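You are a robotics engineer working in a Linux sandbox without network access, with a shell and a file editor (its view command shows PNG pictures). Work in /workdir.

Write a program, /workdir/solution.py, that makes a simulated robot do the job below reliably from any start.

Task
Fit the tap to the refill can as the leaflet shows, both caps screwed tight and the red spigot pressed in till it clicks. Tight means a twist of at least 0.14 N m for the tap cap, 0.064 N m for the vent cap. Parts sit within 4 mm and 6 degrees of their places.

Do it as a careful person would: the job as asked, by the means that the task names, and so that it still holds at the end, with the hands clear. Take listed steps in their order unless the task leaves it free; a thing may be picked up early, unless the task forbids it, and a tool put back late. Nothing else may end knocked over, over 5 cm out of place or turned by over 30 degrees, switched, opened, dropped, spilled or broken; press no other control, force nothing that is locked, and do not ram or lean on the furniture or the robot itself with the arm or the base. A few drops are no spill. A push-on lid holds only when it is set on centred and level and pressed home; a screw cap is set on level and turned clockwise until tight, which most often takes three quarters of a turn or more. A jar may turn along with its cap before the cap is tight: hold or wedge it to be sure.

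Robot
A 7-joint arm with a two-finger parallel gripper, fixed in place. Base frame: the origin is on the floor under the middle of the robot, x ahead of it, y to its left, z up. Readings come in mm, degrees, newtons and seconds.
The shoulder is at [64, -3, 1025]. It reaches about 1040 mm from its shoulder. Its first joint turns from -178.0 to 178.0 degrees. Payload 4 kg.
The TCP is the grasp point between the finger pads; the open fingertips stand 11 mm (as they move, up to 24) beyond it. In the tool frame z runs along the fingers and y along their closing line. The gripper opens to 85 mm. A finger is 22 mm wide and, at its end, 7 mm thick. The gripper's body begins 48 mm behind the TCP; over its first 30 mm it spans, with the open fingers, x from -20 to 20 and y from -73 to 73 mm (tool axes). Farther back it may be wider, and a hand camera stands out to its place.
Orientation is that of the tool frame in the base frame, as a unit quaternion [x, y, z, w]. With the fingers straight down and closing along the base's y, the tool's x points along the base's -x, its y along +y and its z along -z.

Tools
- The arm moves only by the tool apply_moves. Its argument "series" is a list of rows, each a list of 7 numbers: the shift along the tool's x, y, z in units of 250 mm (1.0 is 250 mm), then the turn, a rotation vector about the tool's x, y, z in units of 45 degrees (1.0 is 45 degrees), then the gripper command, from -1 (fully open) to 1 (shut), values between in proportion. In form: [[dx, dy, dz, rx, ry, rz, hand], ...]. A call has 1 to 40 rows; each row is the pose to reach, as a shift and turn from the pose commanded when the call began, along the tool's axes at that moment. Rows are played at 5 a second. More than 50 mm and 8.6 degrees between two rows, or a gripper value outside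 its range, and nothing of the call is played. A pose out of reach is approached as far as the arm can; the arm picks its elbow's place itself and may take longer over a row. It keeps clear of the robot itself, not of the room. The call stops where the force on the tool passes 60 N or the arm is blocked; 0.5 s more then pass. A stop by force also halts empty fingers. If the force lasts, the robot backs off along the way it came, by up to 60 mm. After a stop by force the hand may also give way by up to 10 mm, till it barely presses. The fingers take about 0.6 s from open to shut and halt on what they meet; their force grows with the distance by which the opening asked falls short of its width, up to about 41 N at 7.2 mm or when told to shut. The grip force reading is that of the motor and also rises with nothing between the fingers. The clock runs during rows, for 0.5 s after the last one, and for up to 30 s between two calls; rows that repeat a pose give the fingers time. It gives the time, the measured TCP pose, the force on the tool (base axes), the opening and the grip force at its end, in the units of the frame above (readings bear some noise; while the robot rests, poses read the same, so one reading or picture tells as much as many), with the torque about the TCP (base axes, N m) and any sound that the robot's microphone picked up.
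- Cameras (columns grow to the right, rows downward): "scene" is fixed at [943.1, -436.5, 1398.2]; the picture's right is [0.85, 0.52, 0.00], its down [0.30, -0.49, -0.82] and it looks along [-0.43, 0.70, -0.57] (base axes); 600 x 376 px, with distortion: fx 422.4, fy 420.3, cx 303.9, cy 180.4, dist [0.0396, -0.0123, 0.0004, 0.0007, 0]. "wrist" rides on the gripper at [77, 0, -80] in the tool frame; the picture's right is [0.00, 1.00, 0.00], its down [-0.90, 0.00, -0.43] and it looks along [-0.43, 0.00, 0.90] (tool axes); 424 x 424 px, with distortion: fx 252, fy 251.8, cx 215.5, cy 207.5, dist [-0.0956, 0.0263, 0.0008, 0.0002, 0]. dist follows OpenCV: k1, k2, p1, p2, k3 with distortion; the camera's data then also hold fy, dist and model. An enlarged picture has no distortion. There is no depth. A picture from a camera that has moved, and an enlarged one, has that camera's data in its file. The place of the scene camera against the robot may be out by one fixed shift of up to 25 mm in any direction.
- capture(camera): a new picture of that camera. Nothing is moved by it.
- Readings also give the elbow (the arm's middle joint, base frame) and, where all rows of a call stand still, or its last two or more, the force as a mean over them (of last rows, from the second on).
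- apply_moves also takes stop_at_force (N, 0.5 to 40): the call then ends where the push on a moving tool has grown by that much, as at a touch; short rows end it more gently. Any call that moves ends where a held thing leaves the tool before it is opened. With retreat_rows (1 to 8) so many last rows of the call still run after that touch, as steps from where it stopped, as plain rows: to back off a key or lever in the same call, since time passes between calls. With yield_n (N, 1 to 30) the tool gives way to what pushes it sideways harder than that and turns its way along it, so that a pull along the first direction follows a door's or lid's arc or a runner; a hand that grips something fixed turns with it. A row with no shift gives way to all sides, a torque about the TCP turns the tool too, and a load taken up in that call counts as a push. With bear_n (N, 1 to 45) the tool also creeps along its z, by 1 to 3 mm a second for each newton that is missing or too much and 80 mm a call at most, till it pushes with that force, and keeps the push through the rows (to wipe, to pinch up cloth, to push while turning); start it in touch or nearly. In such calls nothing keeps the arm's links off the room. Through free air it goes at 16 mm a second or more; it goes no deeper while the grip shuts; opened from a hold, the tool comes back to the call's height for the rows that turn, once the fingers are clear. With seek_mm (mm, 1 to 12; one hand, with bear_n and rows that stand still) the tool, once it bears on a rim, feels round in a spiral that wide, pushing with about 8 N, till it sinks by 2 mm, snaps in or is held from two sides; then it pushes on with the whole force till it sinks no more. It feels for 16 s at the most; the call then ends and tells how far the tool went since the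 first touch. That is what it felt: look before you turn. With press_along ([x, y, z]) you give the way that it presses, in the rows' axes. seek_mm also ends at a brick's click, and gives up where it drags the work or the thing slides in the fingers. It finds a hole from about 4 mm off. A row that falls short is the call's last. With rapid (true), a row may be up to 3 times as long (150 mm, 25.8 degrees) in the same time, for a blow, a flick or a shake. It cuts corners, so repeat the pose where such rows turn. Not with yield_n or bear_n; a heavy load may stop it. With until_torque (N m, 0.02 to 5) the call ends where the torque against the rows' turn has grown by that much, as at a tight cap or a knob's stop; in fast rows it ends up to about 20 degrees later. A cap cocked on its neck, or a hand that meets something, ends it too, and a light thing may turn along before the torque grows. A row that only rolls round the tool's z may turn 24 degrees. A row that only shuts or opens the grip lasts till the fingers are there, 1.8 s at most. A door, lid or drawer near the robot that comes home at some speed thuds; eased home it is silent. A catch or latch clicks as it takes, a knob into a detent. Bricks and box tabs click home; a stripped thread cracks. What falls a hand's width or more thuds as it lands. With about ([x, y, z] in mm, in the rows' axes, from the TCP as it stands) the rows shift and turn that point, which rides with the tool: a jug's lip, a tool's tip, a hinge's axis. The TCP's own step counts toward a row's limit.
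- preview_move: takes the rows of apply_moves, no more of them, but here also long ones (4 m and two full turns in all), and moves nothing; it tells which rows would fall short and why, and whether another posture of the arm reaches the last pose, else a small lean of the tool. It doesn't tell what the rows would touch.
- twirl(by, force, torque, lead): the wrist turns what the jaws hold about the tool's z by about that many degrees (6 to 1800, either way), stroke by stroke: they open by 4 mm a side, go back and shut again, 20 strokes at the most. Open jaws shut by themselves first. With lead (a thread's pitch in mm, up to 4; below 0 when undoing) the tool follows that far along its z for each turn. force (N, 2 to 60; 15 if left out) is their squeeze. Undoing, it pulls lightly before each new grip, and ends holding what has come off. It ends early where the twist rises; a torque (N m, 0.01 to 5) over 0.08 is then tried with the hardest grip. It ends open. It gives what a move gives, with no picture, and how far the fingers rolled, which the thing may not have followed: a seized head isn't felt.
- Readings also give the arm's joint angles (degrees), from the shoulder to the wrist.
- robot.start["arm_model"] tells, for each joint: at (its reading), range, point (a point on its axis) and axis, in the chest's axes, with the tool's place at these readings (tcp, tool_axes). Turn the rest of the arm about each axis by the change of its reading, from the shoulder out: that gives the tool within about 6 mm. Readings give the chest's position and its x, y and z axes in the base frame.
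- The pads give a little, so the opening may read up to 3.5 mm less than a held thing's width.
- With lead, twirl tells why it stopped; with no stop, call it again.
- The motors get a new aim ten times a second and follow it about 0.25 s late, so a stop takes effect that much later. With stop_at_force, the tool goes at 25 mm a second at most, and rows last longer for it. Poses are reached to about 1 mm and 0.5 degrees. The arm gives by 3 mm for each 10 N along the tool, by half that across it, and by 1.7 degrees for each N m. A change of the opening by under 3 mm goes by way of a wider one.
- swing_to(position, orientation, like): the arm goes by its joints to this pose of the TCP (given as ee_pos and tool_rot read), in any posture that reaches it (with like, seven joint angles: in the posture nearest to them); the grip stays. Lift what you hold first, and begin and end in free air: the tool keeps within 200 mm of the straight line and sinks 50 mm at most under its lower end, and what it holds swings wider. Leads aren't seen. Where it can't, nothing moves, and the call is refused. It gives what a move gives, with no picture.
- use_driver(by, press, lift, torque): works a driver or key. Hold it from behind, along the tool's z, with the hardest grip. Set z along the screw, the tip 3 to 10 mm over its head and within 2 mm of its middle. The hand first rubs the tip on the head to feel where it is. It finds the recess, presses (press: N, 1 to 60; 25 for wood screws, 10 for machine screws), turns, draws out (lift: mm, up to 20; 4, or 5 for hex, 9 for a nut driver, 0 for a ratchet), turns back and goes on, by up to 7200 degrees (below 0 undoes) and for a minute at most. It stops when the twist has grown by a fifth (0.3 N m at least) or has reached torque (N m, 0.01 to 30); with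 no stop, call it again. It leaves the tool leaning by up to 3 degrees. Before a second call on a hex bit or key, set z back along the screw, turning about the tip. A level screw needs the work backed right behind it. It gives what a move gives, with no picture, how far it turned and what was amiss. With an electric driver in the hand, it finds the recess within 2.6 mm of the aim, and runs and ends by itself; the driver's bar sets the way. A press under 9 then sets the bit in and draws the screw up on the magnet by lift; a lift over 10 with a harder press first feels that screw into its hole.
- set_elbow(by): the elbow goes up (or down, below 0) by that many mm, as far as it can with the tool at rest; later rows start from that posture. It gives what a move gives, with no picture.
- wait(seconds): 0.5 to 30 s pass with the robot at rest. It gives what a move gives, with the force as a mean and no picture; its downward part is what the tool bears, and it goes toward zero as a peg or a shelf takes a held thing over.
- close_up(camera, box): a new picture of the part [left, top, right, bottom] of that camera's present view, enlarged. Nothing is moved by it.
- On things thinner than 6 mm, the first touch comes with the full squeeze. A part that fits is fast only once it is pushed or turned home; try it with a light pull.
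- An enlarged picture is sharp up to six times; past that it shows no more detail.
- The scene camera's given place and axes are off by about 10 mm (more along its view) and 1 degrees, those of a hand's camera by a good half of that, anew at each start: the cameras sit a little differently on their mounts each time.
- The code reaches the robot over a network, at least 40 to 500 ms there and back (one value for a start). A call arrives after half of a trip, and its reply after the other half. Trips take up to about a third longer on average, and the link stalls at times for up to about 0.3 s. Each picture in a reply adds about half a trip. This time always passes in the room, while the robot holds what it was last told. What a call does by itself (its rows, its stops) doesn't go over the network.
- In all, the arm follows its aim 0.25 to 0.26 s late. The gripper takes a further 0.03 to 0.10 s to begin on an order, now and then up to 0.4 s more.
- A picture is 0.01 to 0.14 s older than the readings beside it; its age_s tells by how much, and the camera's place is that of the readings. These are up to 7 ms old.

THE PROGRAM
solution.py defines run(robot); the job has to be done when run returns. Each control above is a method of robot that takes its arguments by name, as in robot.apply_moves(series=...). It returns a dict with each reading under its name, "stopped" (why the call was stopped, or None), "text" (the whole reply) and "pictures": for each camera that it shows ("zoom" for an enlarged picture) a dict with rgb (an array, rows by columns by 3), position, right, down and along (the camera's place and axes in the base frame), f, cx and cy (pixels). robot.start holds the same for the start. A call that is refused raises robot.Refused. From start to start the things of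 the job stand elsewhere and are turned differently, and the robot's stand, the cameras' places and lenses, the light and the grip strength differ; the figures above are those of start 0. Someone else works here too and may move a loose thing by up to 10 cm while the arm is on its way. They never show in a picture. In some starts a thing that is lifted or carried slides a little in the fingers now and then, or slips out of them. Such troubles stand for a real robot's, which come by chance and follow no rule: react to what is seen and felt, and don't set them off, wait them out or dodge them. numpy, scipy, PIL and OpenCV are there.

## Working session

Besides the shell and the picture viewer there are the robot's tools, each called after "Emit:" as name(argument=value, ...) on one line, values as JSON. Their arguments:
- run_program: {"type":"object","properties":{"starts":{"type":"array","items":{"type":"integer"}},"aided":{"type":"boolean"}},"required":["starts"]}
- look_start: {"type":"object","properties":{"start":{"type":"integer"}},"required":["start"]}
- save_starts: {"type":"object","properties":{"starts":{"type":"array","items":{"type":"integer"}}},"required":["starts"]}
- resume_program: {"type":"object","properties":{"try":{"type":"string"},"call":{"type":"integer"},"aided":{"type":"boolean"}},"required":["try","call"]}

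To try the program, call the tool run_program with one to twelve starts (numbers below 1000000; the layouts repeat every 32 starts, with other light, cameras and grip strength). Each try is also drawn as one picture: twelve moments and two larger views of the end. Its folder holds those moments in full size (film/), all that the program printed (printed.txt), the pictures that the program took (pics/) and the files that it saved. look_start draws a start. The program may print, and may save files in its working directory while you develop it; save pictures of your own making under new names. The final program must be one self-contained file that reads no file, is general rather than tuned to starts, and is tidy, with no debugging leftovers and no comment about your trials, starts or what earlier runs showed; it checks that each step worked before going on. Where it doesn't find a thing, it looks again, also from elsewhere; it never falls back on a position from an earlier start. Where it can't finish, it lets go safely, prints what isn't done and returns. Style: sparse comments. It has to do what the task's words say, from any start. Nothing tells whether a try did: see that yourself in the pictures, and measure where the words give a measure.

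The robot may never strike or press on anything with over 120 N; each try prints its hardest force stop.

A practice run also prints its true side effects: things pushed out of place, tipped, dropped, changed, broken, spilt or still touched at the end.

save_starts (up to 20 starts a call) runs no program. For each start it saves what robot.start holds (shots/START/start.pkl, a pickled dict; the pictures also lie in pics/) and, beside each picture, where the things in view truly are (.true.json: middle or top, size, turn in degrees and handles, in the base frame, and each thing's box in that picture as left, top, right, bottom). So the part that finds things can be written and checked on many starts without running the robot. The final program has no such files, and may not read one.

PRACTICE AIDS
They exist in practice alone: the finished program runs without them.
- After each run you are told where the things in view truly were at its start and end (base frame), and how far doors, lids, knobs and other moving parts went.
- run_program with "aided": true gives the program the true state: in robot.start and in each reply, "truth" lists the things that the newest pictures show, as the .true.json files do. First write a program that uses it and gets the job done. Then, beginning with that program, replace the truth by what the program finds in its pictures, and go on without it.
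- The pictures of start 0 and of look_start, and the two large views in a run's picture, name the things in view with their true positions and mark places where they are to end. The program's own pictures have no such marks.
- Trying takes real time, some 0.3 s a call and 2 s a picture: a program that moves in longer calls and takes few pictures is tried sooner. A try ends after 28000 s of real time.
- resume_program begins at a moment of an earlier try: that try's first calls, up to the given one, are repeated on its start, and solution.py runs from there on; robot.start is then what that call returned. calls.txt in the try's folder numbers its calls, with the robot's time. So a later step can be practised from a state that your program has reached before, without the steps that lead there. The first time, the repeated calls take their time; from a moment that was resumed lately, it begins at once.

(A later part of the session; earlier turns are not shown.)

```bash
cd /workdir && cat src/70_fit.py src/90_run.py src/05_dev.py
```

```text
# ---------------------------------------------------------------- the job

def seats_at(pose, period=0):
    """A seat in all its turns, each with a cost for how far that turn shows."""
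    return {seat: period and min(abs(wrap(seat.yaw - pose.yaw, period)) / 2.5, 12) for seat in spun(pose)}


class Job(Bench):
    def over_neck(self, direction, height, width):
        """The tool's pose over the big neck with its fingertips at that height, closing along about that heading."""
        for lean, aside, half in itertools.product(both_ways(SLIGHT), (0, 20, -20, 45, -45, 90), (0, 180)):
            tool = Pose(self.can.p) @ grasp(height + 4, height, width, direction + aside + half, lean)
            if self.clearance(tool, 50, [*NECKS, *self.fitted], Z * 40) > 2:
                return tool
        raise Trouble("the neck is out of reach")

    def centre_on_neck(self, direction):
        """Closes the fingers lightly round the neck's rim, which lines up what lies on it."""
        arm, tool = self.arm, self.over_neck(direction, NECK_TOP - 3, 47)
        arm.preset(62)
        arm.travel(tool.shifted(Z * 25))
        arm.settle(tool.shifted(Z * 25))
        if arm.line(tool, step=5, stop_at_force=4):
            arm.grip(44)
            note("  centred", arm.width, arm.force)  # DEV
            arm.grip(62)
        arm.line(tool.shifted(Z * 25), step=15)

    def pat_ring(self, direction):
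        arm, tool = self.arm, self.over_neck(direction, RING.seat.p[2] + RING.height, 36)
        arm.preset(36)
        arm.travel(tool.shifted(Z * 12))
        arm.line(tool.shifted(-3 * Z), step=2, stop_at_force=5)
        note("  patted", arm.pose.p - tool.p, arm.force)  # DEV
        arm.line(tool.shifted(Z * 25), step=15)

    def fit_strainer(self):
        for _ in range(4):
            self.fetch(STRAINER, seats_at(STRAINER.seat))
            self.release()
            for tries in range(3):
                place = self.examine(STRAINER, self.can @ STRAINER.seat)
                if place is None or place.tilt > 3 or abs(place.p[2] - STRAINER.seat.p[2]) > 2.5:
                    break
                off = place(FLANGE.middle)[:2]
                if np.linalg.norm(off) < (1.0, 1.2, 2.5)[tries]:
                    return
                if np.linalg.norm(off) > 2:
                    self.measure_can()
                else:
                    self.centre_on_neck(heading(off) + self.can.yaw)
        raise Trouble("the strainer does not sit in the neck")

    def fit_ring(self):
        for _ in range(4):
            collar = self.fitted[STRAINER](Z * STRAINER.height) * [1, 1, 0]
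            seat = self.fetch(RING, seats_at(RING.seat.shifted(collar)))
            self.release()
            for tries in range(4):
                place = self.examine(RING, self.can @ seat)
                off = np.linalg.norm(place.p[:2]) if place else np.inf
                flat = off < 6 and place.tilt < 2 and place.p[2] < RING.seat.p[2] + 0.9
                if flat and off < (1.6, 2, 3, 3)[tries]:
                    return
                if off > 6 or tries == 3:
                    break
                direction = self.can.yaw + heading(place.p if flat else place.axis)
                self.centre_on_neck(direction)
                if not flat:
                    self.pat_ring(direction)
        raise Trouble("the sealing ring does not sit on the strainer")

    def on_neck(self, cap):
        """The held cap's place on the can, as the hand tells it."""
        place = self.can.inv() @ self.arm.carried
        return Pose([*cap.seat.p[:2], place.p[2]], turn(Z, place.yaw))

    def free_turn(self, cap):
        """How far the hand can turn the held cap clockwise."""
        if not (self.arm.load and self.arm.holds()) or self.arm.hold.lean > 40:
            return 0
        place, hold = self.can.inv() @ self.arm.carried, self.arm.hold
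        return next((by - 5 for by in range(5, 330, 5)
                     if self.seat_cost(cap, hold, place.turned(turn(Z, -by))) == np.inf), 325)

    def twist(self):
        """The torque that the hand puts on the held cap, clockwise."""
        arm = self.arm
        return arm.torque[2] + np.cross(arm.pose.p - arm.carried.p, arm.force)[2] / 1000

    def roll_cap(self, by, step, press, **options):
        """Turns the held cap clockwise while bearing on it; gives how far it went."""
        arm, start = self.arm, self.arm.pose
        n = int(np.ceil(by / step))
        for first in range(0, n, 38):
            axis = (arm.aim @ arm.load[1]).p
            steps = np.arange(1, min(n - first, 38) + 1) * by / n
            poses = [arm.aim.turned(turn(Z, -a), axis) for a in steps]
            if press:
                poses.append(poses[-1])
                options.update(bear_n=press, press_along=(-Z @ arm.aim.R).tolist())
            if not arm.play(poses, **options):
                break
        went = (heading(start.R[:, 1]) - heading(arm.pose.R[:, 1]) + 15) % 360 - 15
        note("  rolled", round(went), "of", round(by), (self.can.inv() @ arm.carried).p, "yaw", round((self.can.inv() @ arm.carried).yaw), "T", round(self.twist(), 2), arm.force, arm.width, "J", arm.joints[[2, 6]], "STOP" if arm.stopped else "")  # DEV
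        return went

    def let_go(self, cap):
        if self.arm.load:
            place = self.on_neck(cap)
            self.release(cap.height + 8)
            self.set_fitted(cap, self.can @ place.shifted(Z * max(0, cap.seat.p[2] - place.p[2])))

    def turning_hold(self, cap, place):
        """The hold from which the hand can turn the cap farthest, or None."""
        best, grip = (0, None), cap.grips[0]
        for lean in both_ways(SLIGHT):
            holds = [grasp(grip.pinch, grip.lowest, cap.hold(grip, 0, 0).width, spin, lean) for spin in range(0, 360, 6)]
            fits = [self.seat_cost(cap, hold, place) < np.inf for hold in holds]
            for k, hold in enumerate(holds):
                run = 6 * next((n for n in range(50) if not fits[k - n]), 50) - 6
                merit = run * (1 - abs(lean) / 60)
                if merit > best[0] and fits[(k + 1) % 60] and cap.hold(grip, 6 * k, lean):
                    best = merit, hold
            if best[0] > 90:
                break
        return best[1]

    def regrip(self, cap):
        """Lets go of a cap on its neck and takes it anew; tells whether that worked."""
        arm = self.arm
        self.let_go(cap)
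        for attempt in range(2):
            if attempt:
                self.measure_can()
                if not self.examine(cap, self.room.things[cap]):
                    return False
            place = self.fitted[cap]
            off = place.p - cap.seat.p
            if np.linalg.norm(off[:2]) > 5 or off[2] > cap.thread + 4.5 or place.tilt > 15:
                return False
            place = Pose([*cap.seat.p[:2], place.p[2]], turn(Z, place.yaw))
            hold = self.turning_hold(cap, place)
            if hold is None:
                raise Trouble(f"the hand cannot turn the {cap.name}")
            above = (self.can @ place @ hold).shifted(Z * (cap.height + 8))
            arm.preset(hold.width + SPARE)
            arm.travel(above)
            arm.settle(above)
            can = self.sight(CAN)
            if can and np.linalg.norm(can(place.p) - self.can(place.p)) < 4:
                self.set_can(can)
            elif attempt == 0:
                continue
            view = self.eyes.snap((self.can @ place)(cap.middle), cap.radius + 14)
            seen = refine(cap, self.can @ place, [view], UPRIGHT[[2, 3]])
            mark([view], cap, seen)  # DEV
            note("  regrip lean", round(hold.lean), self.can.local(seen.p) - place.p, round(wrap(seen.yaw - self.can.yaw - place.yaw), 1), round(support(cap, seen, [view]), 2), round(share(cap, seen, [view]), 2))  # DEV
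            check = fit(cap, seen, [view], FINE, SLIDE[:2])
            note("   check", check.p - seen.p, round(support(cap, check, [view]), 2))  # DEV
            if not (shows(cap, check, [view], 0.75) and np.linalg.norm(check.p - (self.can @ place).p) < 5):
                if attempt == 0:
                    continue
                seen = self.can @ place
            tool = Pose(seen.p, self.can.R @ place.R) @ hold
            arm.settle(Pose([*tool.p[:2], arm.aim.p[2] - 3], tool.R))
            if arm.line(tool, step=8, stop_at_force=6) or arm.pose.p[2] - tool.p[2] < 3:
                arm.grip(0)
                del self.fitted[cap], self.room.things[cap]
                arm.load = cap, arm.pose.inv() @ seen
                return arm.holds() and -3.6 < arm.width - hold.width < 1.6
            arm.line(above, step=15)
        return False

    def can_turned(self):
        """How far the can has turned along since it was last sighted."""
        before = self.can.yaw
        self.set_can(self.sight(CAN) or self.can)
        return wrap(before - self.can.yaw)

    def tighten_cap(self):
        """Turns on in small steps, holding the can down through the cap, till the twist is well over tight."""
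        press, twists = 18, []
        for step in range(1, 37):
            if self.free_turn(CAP) < 5 and not self.regrip(CAP):
                return False
            self.roll_cap(3, 1.5, press)
            twists.append(self.twist() / CAP.tight)
            if twists[-1] > 4 or step > 1 and min(twists[-2:]) > 2.5:
                return True
            if step % 4 == 0:
                if self.can_turned() > 4:
                    if np.median(twists[-4:]) > 2:
                        return True
                    press = min(press + 8, 34)
                elif max(twists[-4:]) < 0.7:
                    return False
        return False

    def tighten_vent(self):
        """Turns on till the pads slip round the small cap, and ends while they push it clockwise."""
        twists = []
        for step in range(1, 41):
            if self.free_turn(VENT) < 10 and not self.regrip(VENT):
                return False
            self.roll_cap(6, 3, 0)
            twists.append(self.twist() / VENT.tight)
            firm = np.flatnonzero(np.array(twists) > 1.7)
            if twists[-1] > 1.7 and len(firm) >= 4 and (np.ptp(firm) >= 8 or self.can_turned() > 4):
                return True
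            if step >= 6 and max(twists[-6:]) < 1:
                return False
        return False

    def drive(self, cap):
        """Screws on a cap that stands on its neck; tells whether it came tight."""
        arm, turned, stalls = self.arm, 0, 0
        while turned < 360 * cap.thread / cap.PITCH + 540 and stalls < 5:
            if self.free_turn(cap) < 10 and not self.regrip(cap):
                return False
            left = 360 * (self.on_neck(cap).p[2] - cap.seat.p[2] - 1) / cap.PITCH
            went = self.roll_cap(max(min(self.free_turn(cap), max(left, 36)), 5), 4, 8 if left > 36 else 12,
                                 until_torque=cap.tight + 0.07)
            turned += went
            height = self.on_neck(cap).p[2] - cap.seat.p[2]
            if not arm.holds() or turned > 450 and height > cap.thread - 1.5:
                return False
            if arm.stopped or left <= 36 and self.can_turned() > 4:
                stalls += 1
                if height < 3 and (self.tighten_cap() if cap is CAP else self.tighten_vent()):
                    note("TURNED", turned)  # DEV
                    return True
                self.let_go(cap)
            elif went < 3:
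                stalls += 1
                self.let_go(cap)
        return False

    def screw(self, cap):
        # The cap is set on turned back by what its thread takes, so that it ends as the leaflet shows.
        seats = seats_at(cap.seat @ Pose(Z * cap.thread, turn(Z, 360 * cap.thread / cap.PITCH)), cap.period)
        place = None
        self.measure_can()
        for _ in range(4):
            if place is None or place.tilt > 4 or place.p[2] > cap.seat.p[2] + cap.thread - 1.5:
                self.fetch(cap, seats, fussy=True)
                self.arm.grip(0)
            tight = self.drive(cap)
            self.let_go(cap)
            self.measure_can()
            place = self.examine(cap, self.room.things[cap])
            if tight and place and place.tilt < 4 and np.linalg.norm(place.p - cap.seat.p) < 2:
                return
        raise Trouble(f"the {cap.name} does not come tight")

    def clicked(self):
        return "click" in self.arm.heard or "snap" in self.arm.heard

    def fit_spigot(self):
        arm, fast = self.arm, False
        for tries in range(5):
            cap = self.fitted[CAP]
            home = Pose(cap(SPIGOT.seat.p - CAP.seat.p), turn(Z, cap.yaw))
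            seats = seats_at(home.shifted(14 * Z), SPIGOT.period)
            arm.heard = ""
            seat = self.fetch(SPIGOT, seats)
            # With its wing well across, it is left standing loosely in the bore and taken anew.
            if seats[seat] < 4 or tries:
                self.lower(self.can @ seat.shifted(-14 * Z))
                for force in (15, 25, 35):
                    if arm.holds() and not fast:
                        self.press(force)
                        fast = self.clicked()
                if arm.holds() and not fast:
                    light_pull = float(np.clip(arm.force[2] + 4, 4, 40))
                    fast = not arm.line(arm.aim.shifted(Z * 14), step=1, stop_at_force=light_pull)
            self.release()
            place = self.examine(SPIGOT, self.can @ seat.shifted(-14 * Z))
            if (fast or self.clicked()) and place and place.tilt < 4 and np.linalg.norm(place.p - home.p) < 2:
                return
            fast = False
        raise Trouble("the spigot does not click in")

    def withdraw(self):
        """Lets go of what is held and takes the hand clear."""
        arm = self.arm
        if arm.load and arm.holds():
            part = arm.load[0]
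            off = self.can.local(arm.carried.p) - part.seat.p
            self.release(60) if np.linalg.norm(off[:2]) < 4 and off[2] < 12 else self.put_down()
        arm.load = None
        arm.preset(85)
        arm.travel(self.home)


def run(robot):
    robot = Counted(robot)  # DEV
    job = Job(robot)
    steps = [("finding the can and the parts", job.survey), ("the strainer in the neck", job.fit_strainer),
             ("the sealing ring on the strainer", job.fit_ring), ("the tap cap screwed tight", lambda: job.screw(CAP)),
             ("the spigot pressed in", job.fit_spigot), ("the vent cap screwed tight", lambda: job.screw(VENT))]
    try:
        while steps:
            steps[0][1]()
            steps.pop(0)
        print("The tap is fitted.")
    except Exception as trouble:
        import traceback; traceback.print_exc(file=_OUT)  # DEV
        print(f"Stopped: {trouble}. Not done: {'; '.join(name for name, _ in steps)}.")
    finally:  # DEV
        dump()  # DEV
    try:
        job.withdraw()
    except (Trouble, robot.Refused) as trouble:
        print(f"The hand could not be taken clear: {trouble}")
import pickle as _pickle, sys as _sys, time as _time, numpy as _np
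_np.set_printoptions(precision=2,suppress=True,linewidth=220)
_LOG=[]; _OUT=open('notes.txt','w'); _T=[0.0]; _TR=open('trace.txt','w')
def note(*a):
    print(f'[{_T[0]:.0f}]',*a,file=_OUT,flush=True)
def trace(arm):
    r=arm.reply; _T[0]=r['time']
    extra={k:v for k,v in r.items() if not k.startswith('stopped') and k not in('time','ee_pos','tool_rot','ft_force','ft_torque','gripper_width','gripper_force','joint angles','stopped','text','pictures','elbow','chest position','chest axes','truth','arm_model',"joints allow a turn about the tool's z of",'mean force','stops so far')}
    who=[];f=_sys._getframe(2)
    while f and len(who)<3: who.append(f.f_code.co_name);f=f.f_back
    print(r['time'],'<'.join(who),'p',r['ee_pos'],'yaw %.1f lean %.1f'%(heading(-arm.pose.R[:,0]),180-arm.pose.tilt),'F',r.get('mean force',r['ft_force']),'T',r['ft_torque'],'w',r['gripper_width'],r['gripper_force'],'q',[round(q) for q in r['joint angles']],(r['stopped'] or '')[:70],extra or '',file=_TR,flush=True)
    if who[0]=='travel': extra=''
    if r['stopped'] and 'as much as was asked' not in r['stopped'] or extra: note('!!',who[1:],(r['stopped'] or '')[:90],str(extra or '')[:200])
def keep(name,view):
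    _LOG.append([name,view,[],_T[0]])
    if len(_LOG)>13:
        import copy; v=copy.copy(_LOG[-14][1]); v.smooth=None; v.shades={}; _LOG[-14][1]=v
def mark(views,model,pose):
    for l in _LOG[-12:]:
        if any(l[1] is v for v in views): l[2].append((model,pose))
def dump():
    out=[]
    for name,v,marks,t in _LOG:
        dots=[v.project(p(m.edges(p,v,5,True)[0])) for m,p in marks]
        out.append(dict(name=name,t=t,rgb=v.rgb,f=v.f,centre=v.centre,pose=(v.pose.p,v.pose.R),given=(v.given.p,v.given.R),blind=_np.packbits(v.blind),dots=dots,marks=[(getattr(m,'name','can' if m is CAN else 'flange'),p.p,p.R) for m,p in marks]))
    _pickle.dump(out,open('views.pkl','wb'))
class Counted:
    def __init__(s,robot): s._r=robot; s.n=0; s.start=robot.start; s.Refused=robot.Refused
    def __getattr__(s,k):
        def f(**a):
            s.n+=1; return getattr(s._r,k)(**a)
        return f
def save(job,name):
    class P(_pickle.Pickler):
        def persistent_id(s,o):
            if o is job.robot: return 'robot'
            for k in ('CAN','STRAINER','RING','CAP','SPIGOT','VENT','BOARD','LEAFLET','FLANGE','HEAD'):
                if o is globals()[k]: return k
            if isinstance(o,type) and o.__name__ in ('Job','Bench','Arm','Eyes','Room','Pose','Model','Solid','View','Plan','Part','Hold','Cap'): return o.__name__
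    with open(name+'.pkl','wb') as f: P(f).dump(job)
    note('SAVED',name,'call',job.robot.n)
def load(robot,path):
    class U(_pickle.Unpickler):
        def persistent_load(s,k): return robot if k=='robot' else globals()[k]
    return U(open(path,'rb')).load()
```

```bash
cd /workdir && cat src/15_hand.py src/20_models.py src/40_eyes.py && cat ed.py build.sh
```

```text
# ---------------------------------------------------------------- the hand, in the tool frame

SPARE = 14  # the fingers open by this much more than a part is wide


def tip(width):
    """How far the fingertips stand beyond the TCP at that opening."""
    return np.sqrt(57.15 ** 2 - (width / 2 - 5.85) ** 2) - 32.85


def finger_bodies(width):
    """Each finger's pad and the links behind it."""
    end, half, out = tip(width), width / 2, 62 + width / 8
    for side in ([1, 1, 1], [1, -1, 1]):
        yield np.vstack([box((-11, 11), (half, half + 7.5), [end]), box((-11, 11), (half, half + 14), [end - 38])]) * side
        yield np.vstack([box((-19, 19), (half, half + 22), [end - 38]), box((-20, 20), (0, out), (-48, -80))]) * side


@functools.cache
def hand_points(width):
    """Points over the surface of the fingers, the camera and the wrist."""
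    def grid(xs, ys, zs, step):
        return box(*(np.linspace(a, b, int(np.ceil((b - a) / step)) + 1) for a, b in (xs, ys, zs)))

    end, half, out = tip(width), width / 2, 62 + width / 8
    finger = np.vstack([box((-11, 0, 11), (half, half + 7.5), [end]),
                        box((-11, 11), (half + 1, half + 10), [end - 12]),
                        box((-11, 11), (half + 1, half + 14), [end - 25]),
                        box((-19, 0, 19), (half + 2, half + 22), [end - 40]),
                        box((-16, 0, 16), [(half + 22 + out) / 2], [(end - 40 - 48) / 2]),
                        box((-20, 0, 20), (12, 30, 48, out), [-48]), box((-20, 0, 20), [out], (-64, -80))])
    return np.vstack([finger, finger * [1, -1, 1],
                      grid((60, 98), (-16, 16), (-98, -62), 19), grid((-58, -38), (-16, 16), (-115, -75), 21),
                      grid((50, 78), (-52, 52), (-160, -128), 35), circle(38, -80, n=10),
                      *(circle(47, z, n=10) for z in (-120, -170, -220, -270)), circle(60, -320, n=10)])


@functools.cache
def margins(width):
    """The room that each of the hand's points wants: none at the fingertips, more farther back."""
    return np.clip((tip(width) - hand_points(width)[:, 2] - 5) / 5, 0, 12)


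class Hold(Pose):
    """The tool's pose in a part's frame, with the width between the pads."""

    def __init__(self, p, R, width):
        super().__init__(p, R)
        self.width = round(width)

    @property
    def lean(self):
        return 180 - self.tilt


def grasp(pinch, lowest, width, spin, lean):
    """Pads on the z axis at height `pinch`, reaching down to `lowest`; they close along `spin` and lean about it."""
    y = turn(Z, spin) @ X
    z = turn(y, lean) @ -Z
    room = (pinch - lowest - 11 * abs(np.sin(np.radians(lean)))) / np.cos(np.radians(min(abs(lean), 60)))
    bite = np.clip(room, min(pinch - lowest, 6 if 60 < abs(lean) < 120 else 4), 12)
    return Hold(pinch * Z - (tip(width) - bite) * z, np.array([np.cross(y, z), y, z]).T, width)


def nip(lowest, width, spin, lean):
    """A leaning hold of a flat thing by the pads' lower corners, which reach down to `lowest`."""
    R = grasp(0, 0, width, spin, lean).R
    return Hold((lowest + 1.5 * abs(R[2, 0])) * Z - R @ [-9.5 * np.sign(R[2, 0]), 0, tip(width)], R, width)


def flipped(hold):
    """The same hold with the camera on the other side."""
    return Hold(hold.p, hold.R @ turn(Z, 180), hold.width)


# ---------------------------------------------------------------- the things, in mm, each standing on its origin

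def both_ways(leans):
    return [side * lean for lean in leans for side in ((1, -1) if lean % 180 else (1,))]


SLIGHT, STEEP, UPTURNED = (0, 7, 14, 21, 28, 36), (45, 54, 63, 72, 81, 90), (99, 108, 117, 126, 135, 144, 162, 180)
Grip = collections.namedtuple("Grip", "body pinch lowest leans spins cost", defaults=(range(0, 360, 15), 0))


class Part(Model):
    """A part to be fitted, with its place on the can and the ways to grip it.

    It is lined up `lift` over where it is set, and counts as set within `slack` of that. `period` is the
    turn after which it looks the same (0: any), `crown` what shows of it once fitted, `leeway` how far
    the pads keep from the bodies that they don't grip, and `ends` whether it can be pinched end to end.
    """

    def __init__(self, name, colour, bodies, rims, seat, lift, slack, grips, squeeze=8, period=0, leeway=1,
                 ends=True, hole=None, crown=None):
        super().__init__(colour, bodies, rims, hole)
        self.name, self.seat, self.grips, self.crown = name, Pose(seat), grips, crown or self
        self.squeeze, self.period, self.leeway, self.ends = squeeze, period, leeway, ends
        self.lift, self.slack, self.height = lift, slack, self.points[:, 2].max()

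    def hold(self, grip, spin, lean):
        """That grip's hold, or None where a finger would meet another body of the part."""
        body = self.solids[grip.body]
        width = np.ptp(body.points @ turn(Z, spin) @ X)
        hold = grasp(grip.pinch, grip.lowest, width, spin, lean) if grip.pinch else nip(grip.lowest, width, spin, lean)
        pads = hold(box(np.linspace(-11, 11, 5), (-width / 2, width / 2), tip(width) - np.arange(0, 45, 5)))
        return hold if all(s is body or s.gap(pads).min() > self.leeway for s in self.solids) else None

    def holds(self):
        every = [(self.hold(grip, spin, lean), grip.cost)
                 for grip in self.grips for lean in both_ways(grip.leans) for spin in grip.spins]
        for z, y in itertools.product(circle(1, 0, n=24), (Z, -Z) if self.ends else ()):
            every.append((Hold(self.middle - (tip(self.height) - 4) * z, np.array([np.cross(y, z), y, z]).T, self.height), 6))
        return {hold: cost for hold, cost in every if hold}

    def resting(self, R, point):
        """The pose, so turned, in which it lies on a level surface with its middle over the point."""
        pose = Pose(point - R @ self.middle, R)
        return pose.shifted(Z * (point[2] - pose(self.points)[:, 2].min()))

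    def lying_tilt(self):
        return min(range(76, 91), key=lambda tilt: self.resting(turn(Y, tilt), 0 * Z)(self.middle)[2])

    def ways_to_lay(self, hold):
        """The turns, upright or lying, in which a table under the part leaves room for the hand."""
        across = np.cross(Z, hold.axis) if 20 < hold.lean < 160 else hold.R[:, 1] * [1, 1, 0]
        return [R for R in (turn(across, tilt) for tilt in both_ways((0, self.lying_tilt)))
                if ((self.resting(R, 0 * Z) @ hold)(hand_points(hold.width))[:, 2] - margins(hold.width)).min() > -0.5]


class Cap(Part):
    """A screw cap: set on, it stands `thread` over its seat; it is tight from a twist of `tight`."""
    PITCH = 5.0

    def __init__(self, *arguments, thread, tight, **options):
        super().__init__(*arguments, **options)
        self.thread, self.tight = thread, tight


VENT_X, CAN_TOP, NECK_TOP, VENT_TOP = 95.0, 145.0, 167.0, 161.0

# The can's origin is under its big neck, x runs to its handle, and the label faces -y.
CAN = Model("yellow",
            [rounded(box((-29.8, 109.6), (-42.6, 42.6), (16, CAN_TOP - 15)), 15.1),
             lathe((23.6, CAN_TOP), (23.6, NECK_TOP)),
             lathe((8.4, CAN_TOP), (8.4, VENT_TOP), x=VENT_X),
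             rounded([(125, 0, 41.5), (151, 0, 41.5), (160.4, 0, 51), (160.4, 0, 116), (151, 0, 125.7), (125, 0, 125.7)], 8.7)],
            [circle(23.6, NECK_TOP), circle(19.4, NECK_TOP), circle(8.4, VENT_TOP, VENT_X), circle(4.7, VENT_TOP, VENT_X)])
NECKS = CAN.solids[1:3]

FLANGE = Model("white", [lathe((23.4, 36.2), (23.4, 37.7)), lathe((16.6, 37.7), (16.6, 41))],
               [circle(23.4, 37.7), circle(16.6, 41), circle(13.7, 41)], hole=circle(13.7, 41))
STRAINER = Part("strainer", "white", [lathe((13.5, 0), (17.5, 4), (18, 36.2)), *(s.points for s in FLANGE.solids)],
                FLANGE.rims, (0, 0, 131.5), 46, 15, [Grip(1, 37, 33, SLIGHT + STEEP), Grip(0, 12, 6, UPTURNED)],
                squeeze=5, crown=FLANGE)
RING = Part("sealing ring", "black", [lathe((23.2, 0), (23.2, 4))], [circle(17.4, 4)],
            (0, 0, 169.3), 12, 16,
            [Grip(0, 3.5, -1.5, SLIGHT), Grip(0, 3.5, 0.7, (0, 4), cost=2), Grip(0, None, 0.6, (10, 18, 26, 36, 45, 54), cost=4)],
            squeeze=5, ends=False, hole=circle(17.4, 4))
CAP = Cap("tap cap", "blue",
          [lathe((27.9, 0), (28.6, 1.3), (28.6, 22.2), (28.3, 24.3)), lathe((13.4, 24), (13.4, 50)),
           lathe((6.3, 12.5), (5.4, 34.3)) @ turn(X, 90).T + 37.4 * Z],
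          [circle(8.8, 50), circle(13.4, 50)], (0, 0, 152.8), 20, 2.5, [Grip(0, 15, 5, SLIGHT + STEEP + UPTURNED)],
          period=360, leeway=3, ends=False, thread=10.38, tight=0.14)
HEAD = Model("red", [lathe((12.4, 23.3), (12.4, 26)), rounded(box((-15.3, 15.3), (-1.4, 1.4), (28.6, 39.8)), 2.2)])
SPIGOT = Part("spigot", "red", [lathe((6.7, 0), (8.3, 2.8), (8.3, 23.3)), *(s.points for s in HEAD.solids)], [],
              (0, 0, CAP.seat.p[2] + 26.5), 18, 5,
              [Grip(2, 36, 27.5, SLIGHT, (90, 270)), Grip(0, 11, 9, (90, 103, 116, 129), cost=3),
               *(Grip(2, 35, 26, SLIGHT + STEEP, (off, 180 + off), 3 + abs(off) / 8) for off in both_ways((0, 10, 20, 30)))],
              squeeze=45, period=180, crown=HEAD)
VENT = Cap("vent cap", "white", [lathe((12.5, 0), (12.5, 15.4), (11, 17))], [], (VENT_X, 0, 147.3), 16, 2.5,
           [Grip(0, 11, 3, SLIGHT + STEEP), Grip(0, 4.5, 0, UPTURNED)], thread=6, tight=0.064)
PARTS = (STRAINER, RING, CAP, SPIGOT, VENT)

BOARD_TOP, HOLDER = 10.0, np.array([45.0, 6.0, 0])
BOARD = Model("wood", [box((-85, 85), (-100, 100), (0, BOARD_TOP)), lathe((21, 10), (21, 24)) + [-42, -60, 0],
                       lathe((14, 10), (14, 36)) + HOLDER])

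# The leaflet's x runs along its foot and y up its slope; the wedge takes in its stand.
LEAFLET_WIDTH, LEAFLET_DEPTH = 420, 200
LEAFLET = Model("white", [[(side * (LEAFLET_WIDTH / 2 + 3), y, z) for side in (1, -1)
                           for y, z in ((-2, 2), (312, 2), (312, -25), (98, -172))]])


# ---------------------------------------------------------------- looking

def grown(mask, pixels):
    return cv2.distanceTransform((~mask).astype(np.uint8), cv2.DIST_L2, 3) <= pixels


def largest_blob(view, colour):
    """The middle and area of the largest patch of that colour, and whether all of it is in view."""
    count, labels, stats, middles = cv2.connectedComponentsWithStats((view.shade(colour) > 0.5).astype(np.uint8))
    if count < 2:
        return None, 0, False
    k = 1 + stats[1:, cv2.CC_STAT_AREA].argmax()
    rim = grown(labels == k, 3)
    whole = not (rim & view.blind).any() and not rim[[0, -1]].any() and not rim[:, [0, -1]].any()
    return middles[k], stats[k, cv2.CC_STAT_AREA], whole


def guess_can(views):
    """Roughly where the can is, from the size of the largest yellow patch."""
    best = None
    for view in views:
        middle, area, _ = largest_blob(view, "yellow")
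        size = np.sqrt(area) / view.f
        if size > 0.07 and (best is None or size > best[0]):
            best = size, view.pose(view.rays(middle) * 165 / size)


class Eyes:
    """The hand camera."""
    SIGHT = unit(np.array([0, -0.28, 1]))

    def __init__(self, robot, arm, room):
        self.robot, self.arm, self.room = robot, arm, room
        self.lens = robot.start["pictures"]["wrist"]
        self.given = arm.pose.inv() @ View(self.lens).given
        self.mount, self.known = Pose(), np.diag([3.6, 3.6, 1.4, 0.3, 0.3, 0.2])

    def attune(self, model, pose, views):
        """Refines the camera's place along with a thing's pose in pictures from three sides; gives that pose."""
        def remount(mount):
            for view in views:
                view.pose = view.given @ mount

        mount, better, moved = self.mount, pose, np.zeros(6)
        for reach, by_colour in FINE:
            remount(mount)
            step, known = robust_step(misses(model, better, views, reach, by_colour), np.eye(12), reach,
                                      block_diag(0.15 * ANY, self.known), np.r_[np.zeros(6), self.known @ moved])
            moved += step[6:]
            mount, better = mount @ nudge(step[6:]), stepped(model, better, step)
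        remount(mount)
        note("  attune", moved, [round(support(model, better, [view]), 2) for view in views])  # DEV
        if len(views) < 3 or min(support(model, better, [view]) for view in views) < 0.7:
            remount(self.mount)
            return pose
        self.mount, self.known = mount, np.linalg.inv(np.linalg.inv(known)[6:, 6:])
        return better

    def snap(self, point=None, radius=None, at_load=False):
        """A picture of the whole view, or an enlarged one of a ball round a point."""
        rows, columns = self.lens["rgb"].shape[:2]
        corner, side = np.zeros(2), min(rows, columns)
        if radius:
            v = (self.arm.pose @ self.given @ self.mount).local(point)
            xy, depth = v[:2] / max(v[2], 20), max(v[2], 20)
            xy = xy * (1 + self.lens["dist"][0] * min(xy @ xy, 1))
            side = np.clip(2 * radius * self.lens["f"] / depth, 70, side)
            corner = np.clip(xy * self.lens["f"] + [self.lens["cx"], self.lens["cy"]] - side / 2, 0, [columns - side, rows - side])
        reply = self.robot.close_up(camera="wrist", box=[int(c) for c in (*corner, *(corner + side))])
        view = View(reply["pictures"]["zoom"])
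        view.tool = Pose(self.arm.pose.p, view.given.R @ self.given.R.T)
        view.given = view.tool @ self.given
        view.pose = view.given @ self.mount
        hand = Model("black", [*finger_bodies(self.arm.width), lathe((40, -75), (40, -67))])
        margin = 1.3 if self.mount.p.any() else 9
        view.blind = grown(hand.mask(view.tool, view), margin * view.f / 110)
        if self.arm.load and not at_load:
            part, held = self.arm.load
            view.blind |= grown(part.mask(view.tool @ held, view), 4 * view.f / 110)
        keep(_sys._getframe(1).f_code.co_name + "<" + _sys._getframe(2).f_code.co_name, view)  # DEV
        return view

    def viewpoint(self, point, distance, elevations, unlike=(), subject=None):
        """A nearby, clear pose of the tool that looks at the point, from another side than before."""
        arm, options = self.arm, []
        camera = (self.given @ self.mount).inv()
        for bearing, elevation in itertools.product(range(0, 360, 20), elevations):
            back = turn(Z, bearing) @ turn(Y, -elevation) @ X
            apart = min([angle(back, v.pose.p - point) for v in unlike], default=90)
            for spin in range(0, 360, 30):
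                tool = Pose(point + back * distance, turn(back, spin) @ shortest_turn(self.SIGHT, -back)) @ camera
                if arm.reaches(tool, 140, 25):
                    cost = (abs(arm.roll(tool) - arm.joints[6]) / 150 + np.linalg.norm(tool.p - arm.pose.p) / 400
                            + max(0, 42 - apart) / 5 + angle(tool.axis, -Z) / 60)
                    options.append((cost, len(options), tool, back))
        points = arm.points()
        for _, _, tool, back in sorted(options):
            sight = point + back * np.arange(45, distance, 15)[:, None]
            if self.room.gap(tool(points)) > 30 and self.room.gap(sight, [subject], table=False) > 18:
                return tool
        return None

    def look(self, point, radius, count, distance=240, elevations=(55, 65, 75), subject=None, before=()):
        """Enlarged pictures of a place from several sides."""
        views = []
        for _ in range(count):
            for far, angles in ((distance, elevations), (distance + 70, range(35, 90, 10))):
                tool = self.viewpoint(point, far, angles, [*before, *views], subject)
                if tool:
                    self.arm.travel(tool)
                    views.append(self.snap(point, radius))
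                    break
        return views

    def overview(self, bearing, radius, lean, roll, lower=0):
        """A wide picture from high up, at that bearing from the robot."""
        arm, out = self.arm, turn(Z, bearing)
        tool = arm.rolled(arm.shoulder + out @ [radius, 0, 130 - lower], out @ unit(np.array([*lean, -1.0])), roll)
        arm.travel(tool)
        return self.snap()
def edit(p,*pairs):
    p='/workdir/src/'+p;s=open(p).read()
    for a,b in pairs:
        if isinstance(a,tuple):
            i=s.index(a[0]);j=s.index(a[1],i) if a[1] else len(s);s=s[:i]+b+s[j:]
        else:
            assert s.count(a)==1,(p,a,s.count(a));s=s.replace(a,b)
    open(p,'w').write(s)
#!/bin/bash
cd /workdir; cat src/05_dev.py src/[1-8]*.py ${1:-src/90_run.py} > solution.py; python3 -m py_compile solution.py
```

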